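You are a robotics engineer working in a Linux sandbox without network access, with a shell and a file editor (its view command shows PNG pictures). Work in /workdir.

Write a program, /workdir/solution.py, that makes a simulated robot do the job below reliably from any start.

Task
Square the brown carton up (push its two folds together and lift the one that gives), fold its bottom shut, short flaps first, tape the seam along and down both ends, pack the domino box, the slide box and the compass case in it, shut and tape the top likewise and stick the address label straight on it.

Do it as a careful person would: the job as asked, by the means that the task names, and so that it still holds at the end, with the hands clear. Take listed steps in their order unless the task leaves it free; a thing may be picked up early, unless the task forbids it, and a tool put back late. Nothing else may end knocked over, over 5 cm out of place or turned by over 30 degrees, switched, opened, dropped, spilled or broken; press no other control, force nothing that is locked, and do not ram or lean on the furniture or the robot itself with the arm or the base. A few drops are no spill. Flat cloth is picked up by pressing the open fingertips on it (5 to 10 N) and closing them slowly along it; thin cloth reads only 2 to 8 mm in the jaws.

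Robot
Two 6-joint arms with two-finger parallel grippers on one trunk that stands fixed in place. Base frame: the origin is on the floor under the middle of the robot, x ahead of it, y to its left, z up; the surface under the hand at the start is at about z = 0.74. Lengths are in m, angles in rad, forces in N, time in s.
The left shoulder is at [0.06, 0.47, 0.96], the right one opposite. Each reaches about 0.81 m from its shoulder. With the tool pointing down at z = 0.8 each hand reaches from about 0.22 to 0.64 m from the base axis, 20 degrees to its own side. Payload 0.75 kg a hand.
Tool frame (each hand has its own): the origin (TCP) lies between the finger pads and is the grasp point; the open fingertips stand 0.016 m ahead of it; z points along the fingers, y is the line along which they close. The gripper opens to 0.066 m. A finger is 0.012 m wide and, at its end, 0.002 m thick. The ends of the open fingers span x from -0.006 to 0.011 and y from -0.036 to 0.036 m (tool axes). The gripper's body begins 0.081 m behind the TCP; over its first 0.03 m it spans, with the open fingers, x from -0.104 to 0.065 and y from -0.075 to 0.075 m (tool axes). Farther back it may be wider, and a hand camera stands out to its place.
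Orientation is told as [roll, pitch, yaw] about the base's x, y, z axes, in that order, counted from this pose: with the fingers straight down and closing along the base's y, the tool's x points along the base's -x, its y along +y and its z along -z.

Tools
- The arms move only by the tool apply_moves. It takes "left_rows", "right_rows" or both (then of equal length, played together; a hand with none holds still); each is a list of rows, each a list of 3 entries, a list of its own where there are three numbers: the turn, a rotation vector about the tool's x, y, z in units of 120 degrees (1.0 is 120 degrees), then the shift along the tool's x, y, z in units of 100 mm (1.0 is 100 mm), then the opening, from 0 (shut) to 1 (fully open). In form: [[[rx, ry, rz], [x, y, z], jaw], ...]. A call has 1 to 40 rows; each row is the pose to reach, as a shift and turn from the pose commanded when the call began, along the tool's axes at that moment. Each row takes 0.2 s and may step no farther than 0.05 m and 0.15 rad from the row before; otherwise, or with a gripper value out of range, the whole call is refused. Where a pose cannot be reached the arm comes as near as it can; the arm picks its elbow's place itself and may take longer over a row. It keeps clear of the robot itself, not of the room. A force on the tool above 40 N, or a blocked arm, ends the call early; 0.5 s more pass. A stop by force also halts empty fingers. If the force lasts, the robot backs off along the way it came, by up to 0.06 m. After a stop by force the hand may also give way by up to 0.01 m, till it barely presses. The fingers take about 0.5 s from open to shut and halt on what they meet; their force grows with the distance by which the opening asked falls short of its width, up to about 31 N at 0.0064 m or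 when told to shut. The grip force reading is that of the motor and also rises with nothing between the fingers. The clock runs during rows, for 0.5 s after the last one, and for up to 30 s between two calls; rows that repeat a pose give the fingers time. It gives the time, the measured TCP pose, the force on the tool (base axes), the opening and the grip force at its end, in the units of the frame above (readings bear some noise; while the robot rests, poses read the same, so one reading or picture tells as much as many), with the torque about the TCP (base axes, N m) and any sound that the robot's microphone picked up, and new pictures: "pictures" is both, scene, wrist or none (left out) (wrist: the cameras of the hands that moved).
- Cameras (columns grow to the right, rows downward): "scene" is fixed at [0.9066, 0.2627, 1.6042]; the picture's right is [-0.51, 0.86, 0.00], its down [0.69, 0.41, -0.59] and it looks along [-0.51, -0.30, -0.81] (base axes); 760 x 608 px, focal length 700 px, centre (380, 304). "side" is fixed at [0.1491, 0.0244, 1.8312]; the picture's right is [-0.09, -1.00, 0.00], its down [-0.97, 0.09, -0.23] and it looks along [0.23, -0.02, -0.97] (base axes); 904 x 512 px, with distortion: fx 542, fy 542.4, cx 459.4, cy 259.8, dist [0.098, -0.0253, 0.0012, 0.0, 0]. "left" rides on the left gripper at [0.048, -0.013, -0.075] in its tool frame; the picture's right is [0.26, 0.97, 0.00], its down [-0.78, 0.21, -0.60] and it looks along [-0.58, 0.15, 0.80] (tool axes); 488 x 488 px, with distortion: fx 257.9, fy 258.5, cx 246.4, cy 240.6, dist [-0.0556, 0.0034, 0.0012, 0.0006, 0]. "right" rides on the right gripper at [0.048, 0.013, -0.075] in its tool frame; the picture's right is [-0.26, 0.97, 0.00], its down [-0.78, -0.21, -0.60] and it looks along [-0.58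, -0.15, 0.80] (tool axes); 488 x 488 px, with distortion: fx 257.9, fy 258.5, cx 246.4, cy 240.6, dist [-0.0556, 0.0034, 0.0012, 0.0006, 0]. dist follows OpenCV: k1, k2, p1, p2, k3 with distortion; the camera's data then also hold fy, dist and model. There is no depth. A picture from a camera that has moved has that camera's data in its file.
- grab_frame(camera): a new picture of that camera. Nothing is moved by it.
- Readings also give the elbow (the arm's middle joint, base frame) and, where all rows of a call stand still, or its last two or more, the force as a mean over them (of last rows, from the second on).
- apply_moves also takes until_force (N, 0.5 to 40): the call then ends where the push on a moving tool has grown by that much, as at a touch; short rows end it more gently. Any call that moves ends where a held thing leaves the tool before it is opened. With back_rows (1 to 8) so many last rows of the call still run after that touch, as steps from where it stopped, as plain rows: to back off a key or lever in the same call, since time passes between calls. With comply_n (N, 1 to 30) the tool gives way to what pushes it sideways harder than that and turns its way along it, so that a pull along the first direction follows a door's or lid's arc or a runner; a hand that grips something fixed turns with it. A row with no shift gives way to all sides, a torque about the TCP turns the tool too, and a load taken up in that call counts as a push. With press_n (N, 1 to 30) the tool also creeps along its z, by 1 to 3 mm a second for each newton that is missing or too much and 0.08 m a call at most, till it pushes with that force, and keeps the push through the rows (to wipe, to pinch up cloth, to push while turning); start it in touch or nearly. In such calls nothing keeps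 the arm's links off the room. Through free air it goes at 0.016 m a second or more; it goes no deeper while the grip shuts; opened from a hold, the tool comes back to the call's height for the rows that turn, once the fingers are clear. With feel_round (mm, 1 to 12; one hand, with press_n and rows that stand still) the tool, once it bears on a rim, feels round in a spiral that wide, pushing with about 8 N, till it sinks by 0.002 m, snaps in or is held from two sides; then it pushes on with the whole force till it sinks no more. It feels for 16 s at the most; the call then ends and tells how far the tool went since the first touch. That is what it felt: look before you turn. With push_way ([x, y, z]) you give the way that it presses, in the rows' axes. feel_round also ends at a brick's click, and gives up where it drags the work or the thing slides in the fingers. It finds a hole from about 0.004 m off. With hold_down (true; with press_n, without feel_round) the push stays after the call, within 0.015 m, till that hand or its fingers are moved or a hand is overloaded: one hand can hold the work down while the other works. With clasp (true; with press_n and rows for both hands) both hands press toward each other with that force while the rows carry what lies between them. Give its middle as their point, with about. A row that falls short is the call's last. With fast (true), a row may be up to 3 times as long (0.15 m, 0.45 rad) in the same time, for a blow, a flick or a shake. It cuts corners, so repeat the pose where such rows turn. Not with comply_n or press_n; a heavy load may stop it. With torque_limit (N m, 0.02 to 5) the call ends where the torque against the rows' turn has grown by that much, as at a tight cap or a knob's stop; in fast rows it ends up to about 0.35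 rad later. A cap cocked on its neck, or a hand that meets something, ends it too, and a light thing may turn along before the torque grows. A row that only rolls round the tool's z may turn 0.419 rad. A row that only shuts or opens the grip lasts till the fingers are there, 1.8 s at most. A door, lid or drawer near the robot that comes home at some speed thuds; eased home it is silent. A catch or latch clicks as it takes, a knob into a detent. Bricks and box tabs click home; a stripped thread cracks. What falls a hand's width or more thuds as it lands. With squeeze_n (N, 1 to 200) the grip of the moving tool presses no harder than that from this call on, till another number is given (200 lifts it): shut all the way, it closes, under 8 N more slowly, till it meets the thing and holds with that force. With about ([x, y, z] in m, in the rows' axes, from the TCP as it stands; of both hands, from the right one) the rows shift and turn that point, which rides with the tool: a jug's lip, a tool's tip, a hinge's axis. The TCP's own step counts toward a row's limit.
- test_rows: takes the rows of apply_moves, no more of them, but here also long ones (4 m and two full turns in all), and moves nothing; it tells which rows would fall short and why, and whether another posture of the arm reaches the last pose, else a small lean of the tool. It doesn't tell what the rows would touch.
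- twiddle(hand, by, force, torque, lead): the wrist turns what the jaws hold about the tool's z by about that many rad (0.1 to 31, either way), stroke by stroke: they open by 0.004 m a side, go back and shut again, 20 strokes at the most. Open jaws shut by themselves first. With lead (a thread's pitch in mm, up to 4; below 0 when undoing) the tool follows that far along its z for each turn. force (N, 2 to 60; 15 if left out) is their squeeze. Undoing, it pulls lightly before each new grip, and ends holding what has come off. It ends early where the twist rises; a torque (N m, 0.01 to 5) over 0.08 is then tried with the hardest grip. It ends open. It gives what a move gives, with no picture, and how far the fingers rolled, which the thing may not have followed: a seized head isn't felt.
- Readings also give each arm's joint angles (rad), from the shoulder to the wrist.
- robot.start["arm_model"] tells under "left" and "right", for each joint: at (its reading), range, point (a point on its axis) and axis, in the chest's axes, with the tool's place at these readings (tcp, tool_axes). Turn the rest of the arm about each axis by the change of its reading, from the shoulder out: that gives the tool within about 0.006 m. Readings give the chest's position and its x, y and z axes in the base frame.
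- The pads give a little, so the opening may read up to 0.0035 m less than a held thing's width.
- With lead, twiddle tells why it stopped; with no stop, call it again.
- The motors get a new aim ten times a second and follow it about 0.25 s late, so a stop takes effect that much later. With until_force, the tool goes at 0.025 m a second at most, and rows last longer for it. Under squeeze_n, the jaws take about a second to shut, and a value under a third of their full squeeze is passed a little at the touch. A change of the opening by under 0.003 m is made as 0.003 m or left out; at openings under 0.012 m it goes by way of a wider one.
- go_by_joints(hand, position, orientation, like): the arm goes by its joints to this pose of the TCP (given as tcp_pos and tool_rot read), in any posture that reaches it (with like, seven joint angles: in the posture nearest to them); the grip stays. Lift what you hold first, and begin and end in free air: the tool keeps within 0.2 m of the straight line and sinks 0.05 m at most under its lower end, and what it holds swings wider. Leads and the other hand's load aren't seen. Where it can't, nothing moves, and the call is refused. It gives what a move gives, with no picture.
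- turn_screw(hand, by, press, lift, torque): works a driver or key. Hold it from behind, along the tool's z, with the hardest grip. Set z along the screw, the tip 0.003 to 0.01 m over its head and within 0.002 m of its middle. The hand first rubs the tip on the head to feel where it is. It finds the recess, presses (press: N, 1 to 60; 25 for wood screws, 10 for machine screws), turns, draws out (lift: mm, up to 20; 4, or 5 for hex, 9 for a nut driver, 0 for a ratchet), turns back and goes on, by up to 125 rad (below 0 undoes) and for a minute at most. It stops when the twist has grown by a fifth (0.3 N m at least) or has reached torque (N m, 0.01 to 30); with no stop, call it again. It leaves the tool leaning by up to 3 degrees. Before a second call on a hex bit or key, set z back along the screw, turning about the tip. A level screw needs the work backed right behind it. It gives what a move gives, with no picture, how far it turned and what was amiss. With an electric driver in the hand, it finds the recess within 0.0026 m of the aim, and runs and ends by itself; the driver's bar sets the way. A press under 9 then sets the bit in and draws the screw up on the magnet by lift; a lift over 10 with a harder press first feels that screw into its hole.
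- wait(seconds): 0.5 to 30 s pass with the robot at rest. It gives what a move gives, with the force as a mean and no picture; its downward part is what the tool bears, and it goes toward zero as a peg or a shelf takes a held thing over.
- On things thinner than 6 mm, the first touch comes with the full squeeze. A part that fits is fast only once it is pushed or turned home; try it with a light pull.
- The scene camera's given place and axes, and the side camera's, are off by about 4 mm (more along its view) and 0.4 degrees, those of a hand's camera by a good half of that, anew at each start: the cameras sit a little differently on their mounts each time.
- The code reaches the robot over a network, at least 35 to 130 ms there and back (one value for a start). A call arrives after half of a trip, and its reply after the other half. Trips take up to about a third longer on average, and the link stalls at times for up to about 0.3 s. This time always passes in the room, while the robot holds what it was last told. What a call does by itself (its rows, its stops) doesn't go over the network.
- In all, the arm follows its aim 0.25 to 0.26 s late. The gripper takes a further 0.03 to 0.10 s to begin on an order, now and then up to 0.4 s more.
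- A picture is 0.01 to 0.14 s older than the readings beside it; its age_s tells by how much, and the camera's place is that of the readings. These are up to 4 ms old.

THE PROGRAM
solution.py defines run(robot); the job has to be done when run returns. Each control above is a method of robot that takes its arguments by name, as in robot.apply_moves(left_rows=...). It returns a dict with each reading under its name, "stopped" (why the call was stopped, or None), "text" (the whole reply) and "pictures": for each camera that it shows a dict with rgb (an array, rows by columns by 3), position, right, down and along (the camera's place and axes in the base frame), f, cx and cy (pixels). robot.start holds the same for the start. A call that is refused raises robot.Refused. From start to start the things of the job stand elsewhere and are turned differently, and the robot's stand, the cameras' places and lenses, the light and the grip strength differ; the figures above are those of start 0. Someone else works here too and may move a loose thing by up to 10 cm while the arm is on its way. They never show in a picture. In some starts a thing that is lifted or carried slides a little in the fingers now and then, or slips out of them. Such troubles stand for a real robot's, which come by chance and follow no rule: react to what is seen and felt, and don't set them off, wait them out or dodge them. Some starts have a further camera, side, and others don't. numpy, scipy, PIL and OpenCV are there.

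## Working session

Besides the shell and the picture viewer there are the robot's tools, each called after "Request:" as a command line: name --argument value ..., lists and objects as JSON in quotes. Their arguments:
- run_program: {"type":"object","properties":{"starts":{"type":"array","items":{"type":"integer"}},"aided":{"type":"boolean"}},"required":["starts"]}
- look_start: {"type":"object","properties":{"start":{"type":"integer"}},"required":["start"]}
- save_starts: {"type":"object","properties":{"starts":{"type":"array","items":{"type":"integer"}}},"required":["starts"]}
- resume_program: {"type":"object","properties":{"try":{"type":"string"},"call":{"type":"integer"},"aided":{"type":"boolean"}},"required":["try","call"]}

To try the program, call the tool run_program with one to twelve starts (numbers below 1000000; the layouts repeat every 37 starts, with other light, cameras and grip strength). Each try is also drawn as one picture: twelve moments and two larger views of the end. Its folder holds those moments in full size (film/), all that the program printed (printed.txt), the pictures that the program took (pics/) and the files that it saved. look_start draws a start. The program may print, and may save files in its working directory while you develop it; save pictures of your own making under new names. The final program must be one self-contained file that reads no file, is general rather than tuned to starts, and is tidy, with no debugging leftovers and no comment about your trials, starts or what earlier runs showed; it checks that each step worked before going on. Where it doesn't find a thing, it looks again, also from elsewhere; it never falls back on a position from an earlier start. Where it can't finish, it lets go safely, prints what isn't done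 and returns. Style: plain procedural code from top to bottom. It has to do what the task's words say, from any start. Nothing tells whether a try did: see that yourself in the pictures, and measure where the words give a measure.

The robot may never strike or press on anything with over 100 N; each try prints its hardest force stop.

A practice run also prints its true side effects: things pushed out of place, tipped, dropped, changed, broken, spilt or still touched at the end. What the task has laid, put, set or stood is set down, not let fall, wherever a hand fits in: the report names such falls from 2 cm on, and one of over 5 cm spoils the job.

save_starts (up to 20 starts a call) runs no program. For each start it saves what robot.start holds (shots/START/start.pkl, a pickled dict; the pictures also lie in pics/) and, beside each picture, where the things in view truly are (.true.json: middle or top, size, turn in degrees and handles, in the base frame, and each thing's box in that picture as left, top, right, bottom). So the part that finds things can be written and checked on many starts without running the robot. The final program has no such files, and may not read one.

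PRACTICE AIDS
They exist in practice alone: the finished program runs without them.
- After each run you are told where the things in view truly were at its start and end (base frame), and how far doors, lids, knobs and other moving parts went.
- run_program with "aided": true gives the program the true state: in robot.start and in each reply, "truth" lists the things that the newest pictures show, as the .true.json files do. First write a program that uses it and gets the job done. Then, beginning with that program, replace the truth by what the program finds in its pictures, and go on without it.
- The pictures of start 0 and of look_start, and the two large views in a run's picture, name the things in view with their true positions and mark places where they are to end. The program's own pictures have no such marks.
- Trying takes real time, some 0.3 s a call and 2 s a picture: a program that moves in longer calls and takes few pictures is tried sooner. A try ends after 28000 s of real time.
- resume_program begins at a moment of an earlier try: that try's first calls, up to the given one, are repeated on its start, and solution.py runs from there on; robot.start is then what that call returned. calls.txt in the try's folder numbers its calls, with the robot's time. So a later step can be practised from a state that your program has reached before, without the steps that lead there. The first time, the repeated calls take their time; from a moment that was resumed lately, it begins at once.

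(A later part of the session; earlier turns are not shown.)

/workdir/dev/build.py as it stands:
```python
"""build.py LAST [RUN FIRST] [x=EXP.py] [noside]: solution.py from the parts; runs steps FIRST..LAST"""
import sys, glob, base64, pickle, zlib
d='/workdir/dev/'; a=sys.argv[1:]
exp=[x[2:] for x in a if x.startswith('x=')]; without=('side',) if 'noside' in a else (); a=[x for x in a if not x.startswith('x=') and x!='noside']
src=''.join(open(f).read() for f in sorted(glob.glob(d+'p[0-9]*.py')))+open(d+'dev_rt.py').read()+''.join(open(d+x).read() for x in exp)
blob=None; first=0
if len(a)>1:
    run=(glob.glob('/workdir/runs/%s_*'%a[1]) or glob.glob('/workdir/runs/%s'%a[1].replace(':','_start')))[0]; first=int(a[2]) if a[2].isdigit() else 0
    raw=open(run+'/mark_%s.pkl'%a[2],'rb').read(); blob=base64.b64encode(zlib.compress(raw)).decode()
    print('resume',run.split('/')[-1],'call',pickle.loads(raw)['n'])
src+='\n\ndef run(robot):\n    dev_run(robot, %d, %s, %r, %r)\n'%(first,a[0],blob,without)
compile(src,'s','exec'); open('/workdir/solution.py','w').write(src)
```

```bash
cd /workdir/dev; wc -l p*.py dev_rt.py build.py; ls /workdir/runs | tail -20
```

```text
   325 p1_base.py
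   375 p2_see.py
   124 p2t_things.py
   152 p3_plan.py
   153 p4_start.py
   135 p5_carton.py
   218 p6_room.py
   329 p7_fold.py
   308 p8_tape.py
   225 p9_job.py
   119 dev_rt.py
    12 build.py
  2475 total
077_start17
078_start17
079_start1
079_start12
079_start16
079_start17
079_start22
079_start3
079_start5
079_start7
080_start7
081_start7
082_start1
082_start10
082_start22
082_start25
082_start3
082_start30
082_start34
082_start7
```

```bash
cd /workdir/dev; cat p7_fold.py
```

```text
# --------------------------------------------------- setting the carton up

def fold_jaws(angle):
    """For each hand at the folds of a carton that is open by this angle: the fingers' lean (degrees) and their opening."""
    lean = np.interp(angle, [2, 70, 100, 140], [13, 25, 25, 33])
    return (max(26, angle - 48), 0.0065 * (angle < 20)), (-lean, 0.0043 / np.sin(np.radians(lean)))


def at_folds(F, angle, slid=0.0, spread=0.0):
    """Both tools at the folds of the carton that lay flat at F, slid along itself and opened by an angle (degrees).

    The carton only gives if it is pushed level with its hinges. So the left hand stands with its rear fingertip on the
    table, the right one with its front fingertip on the carton, and the other two fingertips meet the folds.
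    """
    a, u = np.radians(angle), F[:3, 0]
    (left, open_left), (right, open_right) = fold_jaws(angle)

    def finger(x, z, lean, y):
        R = frame(-Z * np.cos(np.radians(lean)) + u * np.sin(np.radians(lean)), -u)
        return pose(apply(F, [x + slid - FOLD, 0, z]) - R @ [0.002, -y, 0.016], R)

    return (finger(-spread - CARD * np.sin(a), 0.0085 * np.sin(np.radians(left)), left, open_left / 2 + 0.002),
            finger(spread + LENGTH + BREADTH * np.cos(a), BREADTH * np.sin(a) + 2 * CARD - 0.0043, right, open_right / 2))


def slide_of(F):
    """How far the carton is pushed along itself while it opens, to stay in the right arm's reach."""
    return max(0.0, F[1, 3] + 0.085)


def hold_wall(wall, roll, along, depth=0.084, skew=0):
    """Tool pose that pinches a wall, by way of the open flap at the end to which its y points."""
    return wall @ tip([along, HEIGHT / 2 + FLAP - depth, 0], rot(Z, skew * np.sign(along)) @ frame(-Y, roll * Z))


def plan_standing():
    """The best way for the right hand to take the open carton by its upper wall and stand it bottom up."""
    square = np.r_[np.pi / 2, S['shape'][1:]]
    before = plates(S['carton'], S['shape'])
    wall = 0 if before[0, 2, 3] > before[2, 2, 3] else 2
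    before, after = before[wall], plates(np.eye(4), square)[wall]
    hanging = before @ inv(after)
    goal = min((on_table(planar(*STAND, yaw), 0, square) for yaw in (ALONG, -ALONG)), key=lambda T: gap(T, hanging)[1])
    way = [on_table(between(hanging, goal, t), 0.025, square) for t in np.linspace(0, 1, int(gap(hanging, goal)[1] / 0.25) + 3)]
    paths = [[hold_wall(before, roll, along, depth, skew) for depth, skew in ((-0.015, -15), (0.04, -8), (0.084, 0))]
             + [hold_wall(T @ after, roll, along) for T in way + [goal]]
             + [hold_wall(goal @ after, roll, along, depth, skew) for depth, skew in ((0.04, -8), (-0.012, -18))]
             for roll in (1, -1) for along in np.array([0.04, 0.06, 0.075]) * -np.sign(before[1, 0])]
    return paths, goal


def push(rows=4, **forces):
    """Change the forces with which the hands press."""
    move(forces=forces, rows=rows)


def slide_flat():
    """Drag the flat carton to its site, under the fingertips of both hands."""
    goal = S['flat site']

    def prepare():
        start, paths = flat_place(), []
        for hand in HANDS:
            holds_ = [tip([SIGN[hand] * x, 0, 0], rot(Z, swing_) @ frame(rot(Y, SIGN[hand] * lean) @ -Z, roll * Y))
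                      for x, lean, swing_ in ((0.12, 0, 0), (0.12, 12, 0), (0.15, 12, 0), (0.155, 20, -30 * SIGN[hand])) for roll in (1, -1)]
            options = [[shifted(F @ H, z * Z) for F, z in ((start, 0.05), (start, 0.007), (goal, 0.007), (goal, 0.05))] for H in holds_]
            paths.append(enter(hand, options, obstacles(['table', 'carton']), 1))
        return paths

    for _ in range(4):
        distance, angle = gap(flat_place(), goal)
        if distance < 0.007 and angle < 0.04:
            return
        paths = meet_carton(prepare, np.zeros(9))
        move(*(path[1] for path in paths), step=0.01)
        push(left=-6 * Z, right=-6 * Z)
        ends = [goal @ inv(flat_place()) @ path[1] for path in paths]
        push(3, **{hand: min(2.5, 150 * gap(path[1], end)[0]) * unit(end[:3, 3] - path[1][:3, 3]) - 6 * Z
                   for hand, path, end in zip(HANDS, paths, ends)})
        move(*ends, step=0.007)
        move(*(shifted(end, 0.06 * Z) for end in ends), forces={hand: np.zeros(3) for hand in HANDS}, step=0.012)
        note_carton(goal @ inv(flat_place()) @ S['carton'])
        if see_carton(np.zeros(9)) < 0.45:
            find_carton(np.zeros(9))
    raise Failed('the flat carton does not slide')


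def opened(F, slid, angle):
    """Pose and shape of the carton that lay flat at F."""
    a = np.radians(angle)
    return lying(*apply(F, [slid + BREADTH / 2 * (np.cos(a) - 1), 0, 0])[:2], yaw_of(F), a), np.r_[a, np.zeros(8)]


def open_folds(F, first, slide):
    """Push the folds together till the carton is square, the harder the flatter it still is. Tells whether it gave."""
    u, start = F[:3, 0], max(first, 28)
    fix = (aimed('right')[2, 3] - at_folds(F, first)[1][2, 3]) * Z

    def press(angles, force):
        """Gives by how much the fingertips are farther apart than the folds should be."""
        left, right = zip(*(at_folds(F, a, slide * np.clip(1.3 * (a - start) / (92 - start), 0, 1)) for a in angles))
        move(list(left), [shifted(T, fix) for T in right], {hand: opening / 0.066 for hand, (_, opening) in zip(HANDS, fold_jaws(angles[-1]))},
             step=0.008, rows=5 // len(angles), forces={'left': force * u - 3 * Z * (angles[-1] < 20), 'right': -force * u})
        tips = [apply(tool(hand), [0.002, -width(hand) / 2, 0.016]) for hand in HANDS]
        slack = np.linalg.norm(tips[1] - tips[0]) - 0.002 - np.abs(LENGTH + BREADTH * np.exp(1j * np.radians(angles[-1])))
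        log('  folds', angles[-1], force, *[np.round(1000 * apply(inv(F), t), 1)[::2] for t in tips], 'slack %.1f' % (1000 * slack))  # DEV
        peek()  # DEV
        return slack

    press([first], 3)
    for low, high, force in ((0, 12, 17), (12, 28, 15), (28, 45, 10), (45, 65, 7), (65, 92, 5)):
        if first < 12 and low == 0 and press([first], force) < -0.025:
            return False
        if first < high:
            slack = press(np.linspace(max(low, first), high, 5)[1:], force)
            if high == 28 and (slack < -0.025 or (slack > 0.005 and press([28], 22) > 0.005)):
                press([15, first], 8)
                return False
    return True


def square_up():
    """Push the two folds together and lift the right one; then bend the corners past square so that they stay."""
    for _ in range(6):
        angle = max(2, np.degrees(S['shape'][0]) - 1.5)
        if angle > 70:
            return
        if angle < 6:
            slide_flat()

        def laid():
            return flat_place() @ pose([BREADTH / 2 * (1 - np.cos(S['shape'][0])), 0, 0])

        def prepare():
            return [enter(hand, [[shifted(T, z * Z) for z in (0.06, 0.015, 0)]], obstacles(['table', 'carton']), opening / 0.066, 0.008)
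                    for hand, T, (_, opening) in zip(HANDS, at_folds(laid(), angle, 0, 0.008), fold_jaws(angle))]

        paths = meet_carton(prepare, np.r_[3 * (angle > 6), np.zeros(8)])
        F = laid()
        u, slide = F[:3, 0], slide_of(F)
        S['guesses'] = [opened(F, slide / 2, a) for a in (2, 24, 40, 58, 80, 100)]
        for k, step, within in ((1, 0.015, 0.0015), (2, 0.006, 0.0007)):
            move(*(path[k] for path in paths), step=step)
            settle(within, **{hand: path[k] for hand, path in zip(HANDS, paths)})
        gave = open_folds(F, angle, slide)
        push(right=-12 * Z - 3 * u) if gave else push(left=np.zeros(3), right=np.zeros(3))
        move(left=shifted(aimed('left'), 0.02 * Z - 0.025 * u), forces={'left': np.zeros(3)}, step=0.01)
        move(left=shifted(aimed('left'), 0.15 * Z - 0.07 * u))
        for angles, force in (((98, 104, 110), 11), ((118, 126, 134, 142), 5), ((130, 116, 102), 0)) if gave else ():
            move(right=[at_folds(F, a, slide)[1] for a in angles], step=0.008, forces={'right': -force * (Z + 0.15 * u)})
            peek()  # DEV
        move(right=shifted(aimed('right'), 0.02 * u + 0.05 * Z), step=0.01)
        note_carton(*opened(F, slide * gave, 86 if gave else 2))
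        find_carton((12,) + (2,) * 8, S['guesses'])
    raise Failed('the carton does not stay open')


def stand_up():
    """Stand the open carton on the edges of its top flaps."""
    for _ in range(3):
        if S['carton'][2, 2] > 0.9:
            return
        park('left')
        (path,) = meet_carton(lambda: [enter('right', plan_standing()[0], obstacles(['carton']), 0.5, 0.012)])
        goal = plan_standing()[1]
        S['guesses'] = [(S['carton'], S['shape']), (goal, S['shape'])]
        move(right=path[1:3], step=0.012)
        settle(right=path[2])
        grip(right=0)
        move(right=path[3], step=0.01)
        move(right=path[4:-3], step=0.015, angle=0.06)
        move(right=path[-3], step=0.005)
        peek()  # DEV
        grip(right=0.4)
        move(right=path[-2:], step=0.012)
        note_carton(goal)
        find_carton((8,) + (4,) * 8, S['guesses'][:1])
    raise Failed('the carton does not stand')


# ------------------------------------------------------ shutting the flaps

def own_side(hand):
    """The deck, turned so that its y points to the hand's end."""
    return deck() @ pose(R=rot(Z, 90 + 90 * SIGN[hand]))


def on_short(hand, roll, angle, lean, radius=0.048, x=0.0):
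    """Fingertips on the outside of the short flap at the hand's end, side by side across the carton."""
    a, R = np.radians(angle), frame(rot(X, -lean) @ -Z, roll * X)
    normal = np.array([0, np.cos(a), np.sin(a)])
    point = np.array([x, (LENGTH + CARD) / 2 - radius * np.sin(a), radius * np.cos(a) - 1.5 * CARD])
    return own_side(hand) @ tip(point + normal * (CARD / 2 + 0.0055 * abs(normal @ R[:, 0])), R)


def on_long(hand, roll, lean, angle):
    """Closed fingertips on the outside of a long flap: the near one for the right hand, the far one for the left."""
    a, R = np.radians(angle), rot(Z, np.interp(angle, [0, 50], [-15, 0])) @ frame(rot(X, -lean) @ -Z, roll * X)
    point = [(BREADTH + CARD) / 2 - 0.056 * np.sin(a) + 0.005 * np.cos(a), 0.02, 0.056 * np.cos(a) + 0.006 * np.sin(a) - CARD / 2]
    return own_side(hand) @ tip(point, R)


def forked(hand, radius, leans):
    """Ways to pinch a hand's long flap at a radius from its hinge, bend it in, ease it back and leave it."""
    first = long_flap(hand)[1]
    stages = [(first, 0.06), (first, radius)] + [(a, radius) for a in np.linspace(first, 56, 4)[1:]] + [(25, radius), (25, 0.085)]
    return [[own_side(hand) @ pose([(BREADTH + CARD) / 2, 0, -CARD / 2], rot(Y, -a)) @ tip([0, 0.078, r], frame(rot(X, -lean) @ -Z, roll * X))
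             for a, r in stages] for lean in leans for roll in (1, -1)]


def long_flap(hand):
    """The plate number of a hand's long flap, and its angle in degrees."""
    flap = upper_flaps()[int(hand == 'left')]
    return flap, np.degrees(S['shape'][flap - 3])


def fold_first_flap():
    """Hold the near wall with the left hand, and square the corners by folding in the right short flap."""
    def prepare():
        wall = deck() @ pose([-(BREADTH + CARD) / 2, 0, -(HEIGHT + CARD) / 2], np.column_stack([Y, Z, X]))
        wall[:3, 3] = plates(S['carton'], S['shape'])[upper_flaps()[0] % 4, :3, 3]
        paths = [[hold_wall(wall, roll, 0.05, depth) for depth in (-0.015, 0.04, 0.084)] for roll in (1, -1)]
        return [enter('left', paths, obstacles(['carton']), 0.5, 0.012)]

    (pinch,) = meet_carton(prepare)
    near, _, right, _ = upper_flaps()
    move(left=pinch[1:], step=0.012)
    settle(left=pinch[2])
    grip(left=0)
    shape = np.r_[np.pi / 2, S['shape'][1:]]
    square = plates(S['carton'], S['shape'])[near % 4] @ inv(plates(np.eye(4), shape)[near % 4])
    goal = planar(*SITE, min((ALONG, -ALONG), key=lambda yaw: abs(wrap(yaw - yaw_of(square)))), square[2, 3])
    change = goal @ inv(planar(*square[:2, 3], yaw_of(square), square[2, 3]))
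    move(left=[shifted(pinch[2], 0.004 * Z), shifted(change @ pinch[2], 0.004 * Z), change @ pinch[2]], step=0.008, angle=0.05)
    note_carton(change @ square, shape)
    peek()  # DEV
    stages = [(a, 40, 0.055, 0.028) for a in (-38, -10, 5, 25)] + [(45, 42, 0.053, 0.02), (70, 44, 0.05, 0.008)]
    paths = [[on_short('right', roll, *stage) for stage in stages + [(a, 44, 0.045) for a in (90, 110, 120)]] for roll in (1, -1)]
    path = enter('right', paths, around(right, right % 4), 1, 0.012, 14)
    move(right=path[1:6], step=0.0055)
    move(right=path[6:], jaws={'right': 0.5}, step=0.006)
    peek()  # DEV
    call('wait', seconds=8)
    move(right=path[-2:3:-1] + [shifted(path[4], 0.04 * Z - 0.02 * deck()[:3, 1])], step=0.012)
    set_flaps([right], [75])
    grip(left=0.5)
    move(left=change @ pinch[0], step=0.02)
    peek()  # DEV


def press_long_flap(hand):
    """Push a hand's long flap down, and keep the carton on the table by it."""
    flap, angle = long_flap(hand)
    paths = [[on_long(hand, roll, lean, a) for a in np.linspace(angle - 26, 90, 9)] for lean in (48, 40, 33) for roll in (1, -1)]
    path = enter(hand, paths, around(flap, flap % 4), 0, 0.008, 14)
    move(**{hand: path[1:]}, step=0.006)
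    push(**{hand: -15 * Z})
    set_flaps([flap], [90])
    peek()  # DEV


def release_long_flaps():
    call('wait', seconds=10)
    move(*(shifted(aimed(hand), 0.07 * Z - 0.03 * SIGN[hand] * Y) for hand in HANDS), forces={hand: np.zeros(3) for hand in HANDS}, step=0.01)
    set_flaps(upper_flaps()[:2], [53, 53])


def fold_other_flaps():
    """Fold in the left short flap, then the long flaps over both short ones. One hand always holds the carton.

    The right hand pinches the near flap so deep that its inner finger keeps the right short flap down.
    """
    near, far, right, left = upper_flaps()

    def prepare():
        shorts = [[on_short('left', roll, a, 48, 0.05, 0.02) for a in (-28, 0, 20, 45, 70, 90, 108)] for roll in (1, -1)]
        return [enter('left', shorts, around(left, left % 4), 0, 0.012, 14),
                enter('right', forked('right', -0.002, [40]), obstacles(['carton']), 0.4, 0.008)]

    short, fork = meet_carton(prepare, (3,) + (8,) * 8)
    move(right=fork[1], step=0.01)
    grip(right=0)
    move(left=short[1:], step=0.006)
    move(right=fork[2:5], step=0.006, angle=0.05)
    peek()  # DEV
    move(left=[short[-2], shifted(short[-2], 0.06 * Z + 0.06 * deck()[:3, 1])], step=0.012)
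    set_flaps([near, right, left], [50, 90, 90])
    see_carton((2,) + (6,) * 8)
    pinch = enter('left', forked('left', 0.035, [52, 58, 64]), obstacles(['carton']), 0.4, 0.008)
    move(left=pinch[1], step=0.01)
    grip(left=0)
    move(left=pinch[2:5], step=0.006, angle=0.05)
    set_flaps([far], [50])
    peek()  # DEV
    for hand, path, flap in (('right', fork, near), ('left', pinch, far)):
        move(**{hand: path[5]}, step=0.006, angle=0.05)
        grip(**{hand: 0.4})
        peek()  # DEV
        move(**{hand: path[6]}, step=0.01)
        set_flaps([flap], [27])
        see_carton((2,) + (6,) * 8)
        press_long_flap(hand)
    release_long_flaps()


def shut_flaps():
    glance()
    clear_zone(site_zone())
    for _ in range(6):
        near, far, right, left = np.degrees(S['shape'][upper_flaps() - 3])
        check(max(near, far) < 38 or min(right, left) > 70, 'a short flap is not under the long ones')
        if min(near, far) > 42:
            return
        if right < 45:
            fold_first_flap()
        elif gap(deck(), planar(*SITE, 0, deck()[2, 3]))[0] > 0.025 or abs(yaw_of(deck())) > 0.17:
            turn_carton(SITE, ALONG)
            continue
        elif max(near, far) < 38:
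            fold_other_flaps()
        else:
            for hand in HANDS if far > near else HANDS[::-1]:
                see_carton()
                press_long_flap(hand)
            release_long_flaps()
        find_carton((4,) + (6,) * 8, flaps=True)
    raise Failed('the flaps do not stay folded')
```

```bash
cd /workdir/dev; cat p5_carton.py p9_job.py
```

```text
# ------------------------------------------------------ finding the carton

def note_carton(T, shape=None):
    S['carton'] = T
    if shape is not None:
        S['shape'] = np.array(shape, float)
    S['things']['carton'] = (plates(T, S['shape']), PLATES)


def on_table(T, lift=0.0, shape=None):
    lowest = block_corners(plates(T, S['shape'] if shape is None else shape), PLATES)[..., 2].min()
    return shifted(T, (TABLE + lift - lowest) * Z)


def fit_carton(views, T, shape, doubt, reach=0.0):
    """Fit the carton's pose, and its shape within the doubt (degrees) about each angle; with a reach, search for it first."""
    lower, upper = (slice(5, 9), slice(1, 5))[::1 if T[2, 2] > 0 else -1]
    doubt = np.array(doubt, float)
    if abs(T[2, 2]) > 0.9:
        doubt[lower] = 0.5 * (shape[lower] < 1)
        doubt[upper][1::2] *= shape[upper][::2].max() < 1.4
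    if reach:
        solids = block_corners(plates(T, shape), PLATES) - np.r_[T[:2, 3], TABLE]
        layers = [(v, colour_votes(v, is_card), solids) for v in views if v['name'] not in HANDS]
        x, y, yaw, _ = search(layers, T[:2, 3], reach, np.radians(np.arange(-44, 45, 4)), 0.005)
        T = pose([x, y, T[2, 3]], turn(yaw * Z) @ T[:3, :3])

    def placed(x):
        return pose(T[:3, 3] + x[:3], turn(x[3:6]) @ T[:3, :3])

    sigma = np.r_[0.01, 0.01, 0.0015, 0.008, 0.008, 0.06, np.radians(doubt)]
    x, spread, counts = refine(views, lambda x: plates(placed(x), x[6:]), carton_outline, np.r_[np.zeros(6), shape], sigma,
                               [16, 12, 8, 5, 3, 3])
    report_carton(views, placed(x), x[6:], spread, counts)  # DEV
    return counts[:, 0].sum() / (counts[:, 1].sum() + 20), placed(x), x[6:]


def flap_support(v, votes, poses, flap):
    """How well a picture bears a flap out: by its edges, and by card where it is and nothing else would be."""
    T, eye = poses[flap], v['T'][:3, 3]
    body, *edges, colour = carton_outline(poses, v, 4)
    own = (body == flap) & (np.abs(edges[0][:, 1] + np.sign(7.5 - flap) * FLAP / 2) > 0.015)
    local, outward, along = (a[own] @ T[:3, :3].T for a in edges)
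    pixels, _, found, shown = find_edges(v, local + T[:3, 3], outward, along, colour, 4)
    miss = np.linalg.norm(pixels - project(v, local + T[:3, 3]), axis=1)
    face = apply(T, lattice((-1, 1), (-1, 1), 0, 10) * (PLATES[flap] - 0.005))
    others, pixels = hits(eye, face, np.delete(poses, flap, 0), np.delete(PLATES, flap, 0)).min(1), project(v, face)
    card = sample(votes, pixels) * inside(v, pixels) * (others > 1)
    area = np.where(np.isinf(others), card, np.minimum(card, 0)).sum() * abs(unit(eye - T[:3, 3]) @ T[:3, 2])
    return np.sum(found * np.exp(-(miss / 3) ** 2)) - 0.3 * shown.sum() + area


def read_flaps(views):
    """Try all angles for each upper flap, and note those that the pictures bear out best."""
    votes = [colour_votes(v, is_card) for v in views]
    for flap in upper_flaps():
        angles, scores = np.r_[np.degrees(S['shape'][flap - 3]), -20:100:4], []
        for angle in angles:
            poses = plates(S['carton'], np.where(np.arange(9) == flap - 3, np.radians(angle), S['shape']))
            scores.append(sum(flap_support(v, seen, poses, flap) for v, seen in zip(views, votes)))
        log('   flap', flap, *['%d:%.0f' % (angles[k], scores[k]) for k in [0, *np.argsort(scores)[:-4:-1]]])  # DEV
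        if max(scores) > scores[0] + 6:
            set_flaps([flap], [angles[np.argmax(scores)]])


def free_hands():
    return [hand for hand in HANDS if hand not in S['load']]


def see_carton(doubt=(2,) + (4,) * 8, guesses=(), flaps=False):
    """Look at the carton from where the hands are and note how it is. Gives the share of its edges that were found."""
    views = look(*fixed_cameras(), *free_hands())
    best = fit_carton(views, S['carton'], S['shape'], doubt)
    for T, shape in [(S['carton'], S['shape']), *guesses]:
        if best[0] < (0.7 if guesses else 0.55):
            best = max(best, fit_carton(views, T, shape, doubt, 0.13), key=lambda fit: fit[0])
    keep('fit', pack_views(views))  # DEV
    if flaps and best[0] > 0.25:
        note_carton(*best[1:])
        read_flaps(views)
        best = fit_carton(views, S['carton'], S['shape'], doubt)
    if best[0] > 0.35:
        note_carton(*best[1:])
    return best[0]


def find_carton(doubt=(6,) + (6,) * 8, guesses=(), flaps=False):
    """Stand back and look at the carton from both sides."""
    for distance in (0.36, 0.45):
        watch(S['carton'][:3, 3], free_hands(), distance)
        if see_carton(doubt, guesses, flaps) > 0.35:
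            return
    raise Failed('the carton is not as it should be')


def meet_carton(prepare, doubt=(2,) + (4,) * 8):
    """Let the hands go to the carton and look at it; begin anew where it has been moved. Gives the hands' paths."""
    for _ in range(4):
        before = S['carton']
        paths = prepare()
        if see_carton(doubt) < 0.3:
            find_carton()
            continue
        distance, angle = gap(before, S['carton'])
        if distance < 0.012 and angle < 0.08:
            change = S['carton'] @ inv(before)
            change = planar(*(S['carton'] - planar(0, 0, yaw_of(change)) @ before)[:2, 3], yaw_of(change), 0)
            return [[change @ T for T in path] for path in paths]
    raise Failed('the carton does not stay in place')


def deck():
    """Frame on the middle of the carton's upper opening: x across it away from the robot, y along it to the left."""
    T = S['carton']
    return pose(T[:3, 3] + (HEIGHT / 2 + CARD / 2) * Z, frame(Z, T[:3, 0] * np.sign(T[:3, 0] @ [-0.5, 1, 0])))


def upper_flaps():
    """Plate numbers of the upper flaps: near, far, right and left."""
    normals = plates(S['carton'], S['shape'])[:4, :3, 2] @ deck()[:3, :2]
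    return (4 if S['carton'][2, 2] > 0 else 8) + np.c_[normals.argmin(0), normals.argmax(0)].ravel()


def set_flaps(flaps, angles):
    shape = S['shape'].copy()
    shape[np.array(flaps) - 3] = np.radians(angles)
    note_carton(S['carton'], shape)


def around(*touched):
    """The obstacles without these plates of the carton."""
    poses, halves = obstacles(['carton'])
    return tuple(np.concatenate([a, np.delete(b, touched, 0)]) for a, b in zip((poses, halves), S['things']['carton']))


# ---------------------------------------------------- packing and labelling

def in_carton(name):
    """Look down into the open carton for the colour of a box."""
    middle, hand = S['carton'][:3, 3], hand_for(S['rest'][name][:3, 3])
    enter(hand, [[camera_on(hand, middle + [0, -SIGN[hand] * y, 0.33], middle, rot(Z, a) @ X)] for y in (0.02, 0.07) for a in range(0, 360, 45)],
          obstacles(), 1, 0.02)
    (v,), points = look(hand), apply(deck(), lattice((-0.065, 0.065), (-0.1, 0.1), -0.055, 40))
    share = np.mean(LIDS[name](sample(cv2.GaussianBlur(v['rgb'], (0, 0), 1.5), project(v, points))) & ~behind_arms(v, points))
    log('  IN', name, round(share, 2))  # DEV
    keep('in', pack_views([v]))  # DEV
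    return share > 0.04


def pack_box(name):
    across, along, foot, tilt = STOWAGE[name]

    def prepare():
        T = deck() @ pose([across, along, 0], rot(X, tilt))
        T[2, 3] = foot + BOXES[name][0][2]
        T = T @ box_grasp(name, 0.043 - across, 28)
        return [enter(hand, [[shifted(T, (0.95 - foot) * Z), T]], obstacles(['carton']), None, 0.015)]

    glance()
    clear_zone(site_zone())
    park(HANDS[hand_for(S['place'][name][:3, 3]) == 'left'])
    hand = take_box(name, lambda T: plan_packing(name, T))
    ((above, T),) = meet_carton(prepare, (1,) + (4,) * 8)
    settle(**{hand: above})
    check_box(hand)
    for height in (0.08, 0.03, 0):
        move(**{hand: shifted(T, height * Z)}, step=0.012)
        settle(**{hand: shifted(T, height * Z)}, tries=1)
    peek(name)  # DEV
    unload(hand)
    grip(**{hand: 1})
    move(**{hand: above}, step=0.02)
    peek(name)  # DEV
    check(in_carton(name), 'the %s is not in the carton' % name)
    S['done'].append(name)


def pack():
    for name in STOWAGE:
        if name not in S['done']:
            if gap(deck(), planar(*SITE, 0, deck()[2, 3]))[0] > 0.025 or abs(yaw_of(deck())) > 0.17:
                turn_carton(SITE, ALONG)
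            pack_box(name)
    park()


def pinching(F, x, z, pitch, roll):
    """Tool pose that holds the label by its front end; F has its x along the label."""
    return F @ tip([x, 0, z], frame(rot(Y, pitch) @ X, roll * Z))


def see_label(roll):
    """Where the fingers hold the label (along, across, turn, droop), or None if it isn't between them."""
    T, views = tool('left'), look(*fixed_cameras(), 'left')

    def held(x):
        return (T @ inv(planar(*x[:3], 0) @ pinching(np.eye(4), 0, 0, -np.degrees(x[3]), roll)) @ pose(R=rot(Z, -90)))[None]

    grasp, _, counts = refine(views, held, silhouette(KINDS['label'][1][:1]), [-0.034, 0, 0, 0.1], [0.006, 0.006, 0.15, 0.1], [20, 12, 8, 5, 3])
    t = true_pose('label'); H = held(grasp)[0]  # DEV
    log('  LABEL', np.round(grasp * [1000, 1000, 57.3, 57.3], 1), ' '.join('%d/%d' % tuple(c) for c in counts), *([np.round(1000 * (H[:3, 3] - t['centre'] - off())), round(np.degrees(yaw_of(H)) - t['yaw'], 1)] if t else []))  # DEV
    keep('label', pack_views(views))  # DEV
    return grasp if is_seen(counts) else None


def take_label():
    """Pinch the end of the label that stands out of the feeder and pull it off."""
    def plan(T):
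        F, blocks = T @ pose(R=rot(Z, 90)), obstacles(['label'])
        paths = [[pinching(F, x, z, 25, roll) for x, z in ((-0.08, 0), (-0.034, 0), (-0.05, 0.003), (-0.08, 0.01), (-0.12, 0.03), (-0.12, 0.08))]
                 for roll in (1, -1)]
        return choose('left', paths, blocks, 0.3)

    for _ in range(3):
        path = approach('left', 'label', plan, 0.3)
        roll = np.sign(path[0][2, 1])
        settle(left=path[0])
        move(left=path[1], step=0.006)
        settle(0.001, left=path[1])
        grip(left=0, rest=5)
        move(left=path[2:5], step=0.004)
        move(left=path[5], step=0.015)
        if see_label(roll) is not None:
            S['roll'] = roll
            note_held('left', 'label', np.array([[0.002, 0, z, 0.033] for z in (0.04, 0.065)]))
            return
        grip(left=0.3)
    raise Failed('the label does not come off its feeder')


def stick_label():
    """Lay the label beside the seam and along it, far end first, and press it on."""
    def spot():
        return deck() @ pose([0.038, 0, 0.002], rot(Z, -90))

    def laying(along=-0.034, across=0.0, turned=0.0, droop=0.0):
        reach = LABEL[1] - along
        arc = [pinching(spot() @ planar(LABEL[1] - reach * np.cos(a), across, turned, reach * np.sin(a)), 0, 0, pitch, roll)
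               for a, pitch in zip(np.radians([43, 30, 20, 11]), (35, 33, 31, 30))]
        return [shifted(arc[0], 0.035 * Z), shifted(arc[0], 0.008 * Z)] + arc

    park('right')
    if 'left' not in S['held']:
        check('label' in S['place'], 'the label is not in its feeder')
        turn_for_taping()
        take_label()
    roll = S['roll']
    mark('label')  # DEV
    meet_carton(lambda: [enter('left', [laying()], obstacles(['carton']), None)], (1,) + (1,) * 8)
    grasp = see_label(roll)
    check(grasp is not None, 'the label has slipped out of the hand')
    path = laying(*grasp)
    unload('left')
    move(left=path[:2], step=0.01)
    settle(0.001, left=path[1])
    move(left=path[2:], step=0.004)
    peek('label')  # DEV
    P = spot()
    dab = enter('right', [[P @ tip([0.036, 0, z], frame(rot(X, lean) @ -Z, roll * X)) for z in (0.03, 0)]
                          for lean in (20, 35) for roll in (1, -1)], obstacles(['carton']), 0)[1]
    move(right=dab, step=0.006)
    push(right=-6 * Z)
    grip(left=0.1)
    move(left=shifted(aimed('left'), 0.002 * Z - 0.02 * P[:3, 0]), step=0.003)
    move(left=shifted(aimed('left'), 0.04 * Z - 0.03 * P[:3, 0]), step=0.006)
    park('left')
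    for x, y in [(x, y) for x in (-0.011, -0.061) for y in (0, 0.022, -0.022)]:
        T = shifted(dab, P[:3, :3] @ [x, y, -0.001])
        move(right=[shifted(aimed('right'), 0.012 * Z), shifted(T, 0.012 * Z)], jaws={'right': 0.42}, forces={'right': np.zeros(3)}, step=0.012)
        move(right=T, forces={'right': -6 * Z}, rows=4)
    move(right=shifted(aimed('right'), 0.05 * Z), forces={'right': np.zeros(3)}, step=0.01)
    find_carton((1,) + (1,) * 8)
    peek('label')  # DEV


def tidy_up():
    """Put the tape gun back where it belongs."""
    glance()
    home, gun = S['home'], S['place']['tape gun']
    if np.any(np.greater(gap(home, gun), [0.025, 0.3])):
        zone = np.vstack([thing_balls('tape gun', between(gun, home, t), 0.012) for t in (0.5, 1)])
        shift = next((d for d in np.arange(0, 0.1, 0.01) if cdist([SITE + [0, d]], zone[:, :2]).min() > 0.165), 0.1)
        if shift > 0:
            turn_carton(SITE + [0, shift], TURNED)
        shift_gun(home)
        check(np.all(np.less(gap(home, S['place']['tape gun']), [0.035, 0.42])), 'the tape gun is not back in its place')
    park()


# ----------------------------------------------------------------- the job

def back_off(hand):
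    """Take a hand a little away from what it touches, by the way that has the most room."""
    T, blocks, other = aimed(hand), obstacles(), other_arm(hand)
    ways = [-T[:3, 2], Z - T[:3, 2], Z] + [rot(Z, a) @ X + up * Z for a in range(0, 360, 45) for up in (0.2, 1)]
    paths = [follow(hand, [shifted(T, d * unit(way + 1e-6)) for d in (0.015, 0.035, 0.06)]) for way in ways]
    path = max((path for path in paths if path), default=None,
               key=lambda path: sum(min(clearance(hand, q, blocks, None, other), 0.02) for q in path))
    if path:
        move(**{hand: fk(hand, path[-1])}, step=0.01)


def let_go():
    """Ease off, take the hands away from what they touch and put back what they carry."""
    for hand in HANDS:
        resync(hand)
        if width(hand) < 0.012 and S['held'].get(hand) != 'label':
            unload(hand)
    for hand in free_hands():
        grip(**{hand: min(1, width(hand) / 0.066 + 0.3)})
    for hand in [*S['load'], *free_hands()]:
        back_off(hand)
    for hand in free_hands():
        park(hand)
    for hand, name in list(S['held'].items()):
        if name == 'tape gun':
            put_gun()
        elif name in BOXES:
            put_box(hand, S['rest'][name])


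def take_stock():
    """Look anew at the carton, and at the other things: any of them may have been dropped or moved."""
    shapes, standing = [S['shape']], abs(S['carton'][2, 2]) > 0.9
    for angles in ((0, 0, 0, 0), (0, 0, 70, 0), (27, 27, 90, 90), (53, 53, 90, 90), (90, 90, 90, 90)) if standing else ():
        shapes.append(S['shape'].copy())
        shapes[-1][upper_flaps() - 3] = np.radians(angles)
    find_carton((8,) + (6,) * 8, S['guesses'] + [(S['carton'], shape) for shape in shapes[1:]], standing)
    for name in [name for name in S['rest'] if name != 'label' and name not in S['done']]:
        if name in BOXES and name not in S['place'] and S['carton'][2, 2] < -0.9 and in_carton(name):
            S['done'].append(name)
        else:
            park()
            middle = S['place'].get(name, S['rest'][name])[:2, 3]
            find_thing(name, look(*fixed_cameras(), *HANDS), [(middle, 0.1), (middle, 0.25), (SITE, 0.3)])


def persist(step):
    """Do a step; after a mishap let go, look at how things are and go on from there."""
    S['guesses'] = []
    for attempt in range(6):
        try:
            if attempt:
                let_go()
            if attempt and 'home' in S:
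                take_stock()
            return step()
        except Failed as trouble:
            print('Trouble:', trouble)
            log('TROUBLE', attempt, str(trouble)[:90], '@', ' '.join('%s:%d' % (f.name, f.lineno) for f in traceback.extract_tb(trouble.__traceback__)[1:] if f.name not in ('check', 'play', 'move', 'swing')), '#%d' % S['n']); look(*fixed_cameras()); show('carton', 'box', 'gun', 'case', 'address')  # DEV
    raise Failed('too many mishaps')


STEPS = [('finding the carton', learn_arms), ('finding the other things', find_things), ('making room', make_room),
         ('squaring the carton', square_up), ('standing it up', stand_up), ('folding its bottom', shut_flaps),
         ('turning it', turn_for_taping), ('taping its bottom', tape_seam), ('turning it over', turn_over), ('packing', pack),
         ('folding its top', shut_flaps), ('turning it again', turn_for_taping), ('taping its top', tape_seam),
         ('labelling', stick_label), ('putting the tape gun back', tidy_up)]
```

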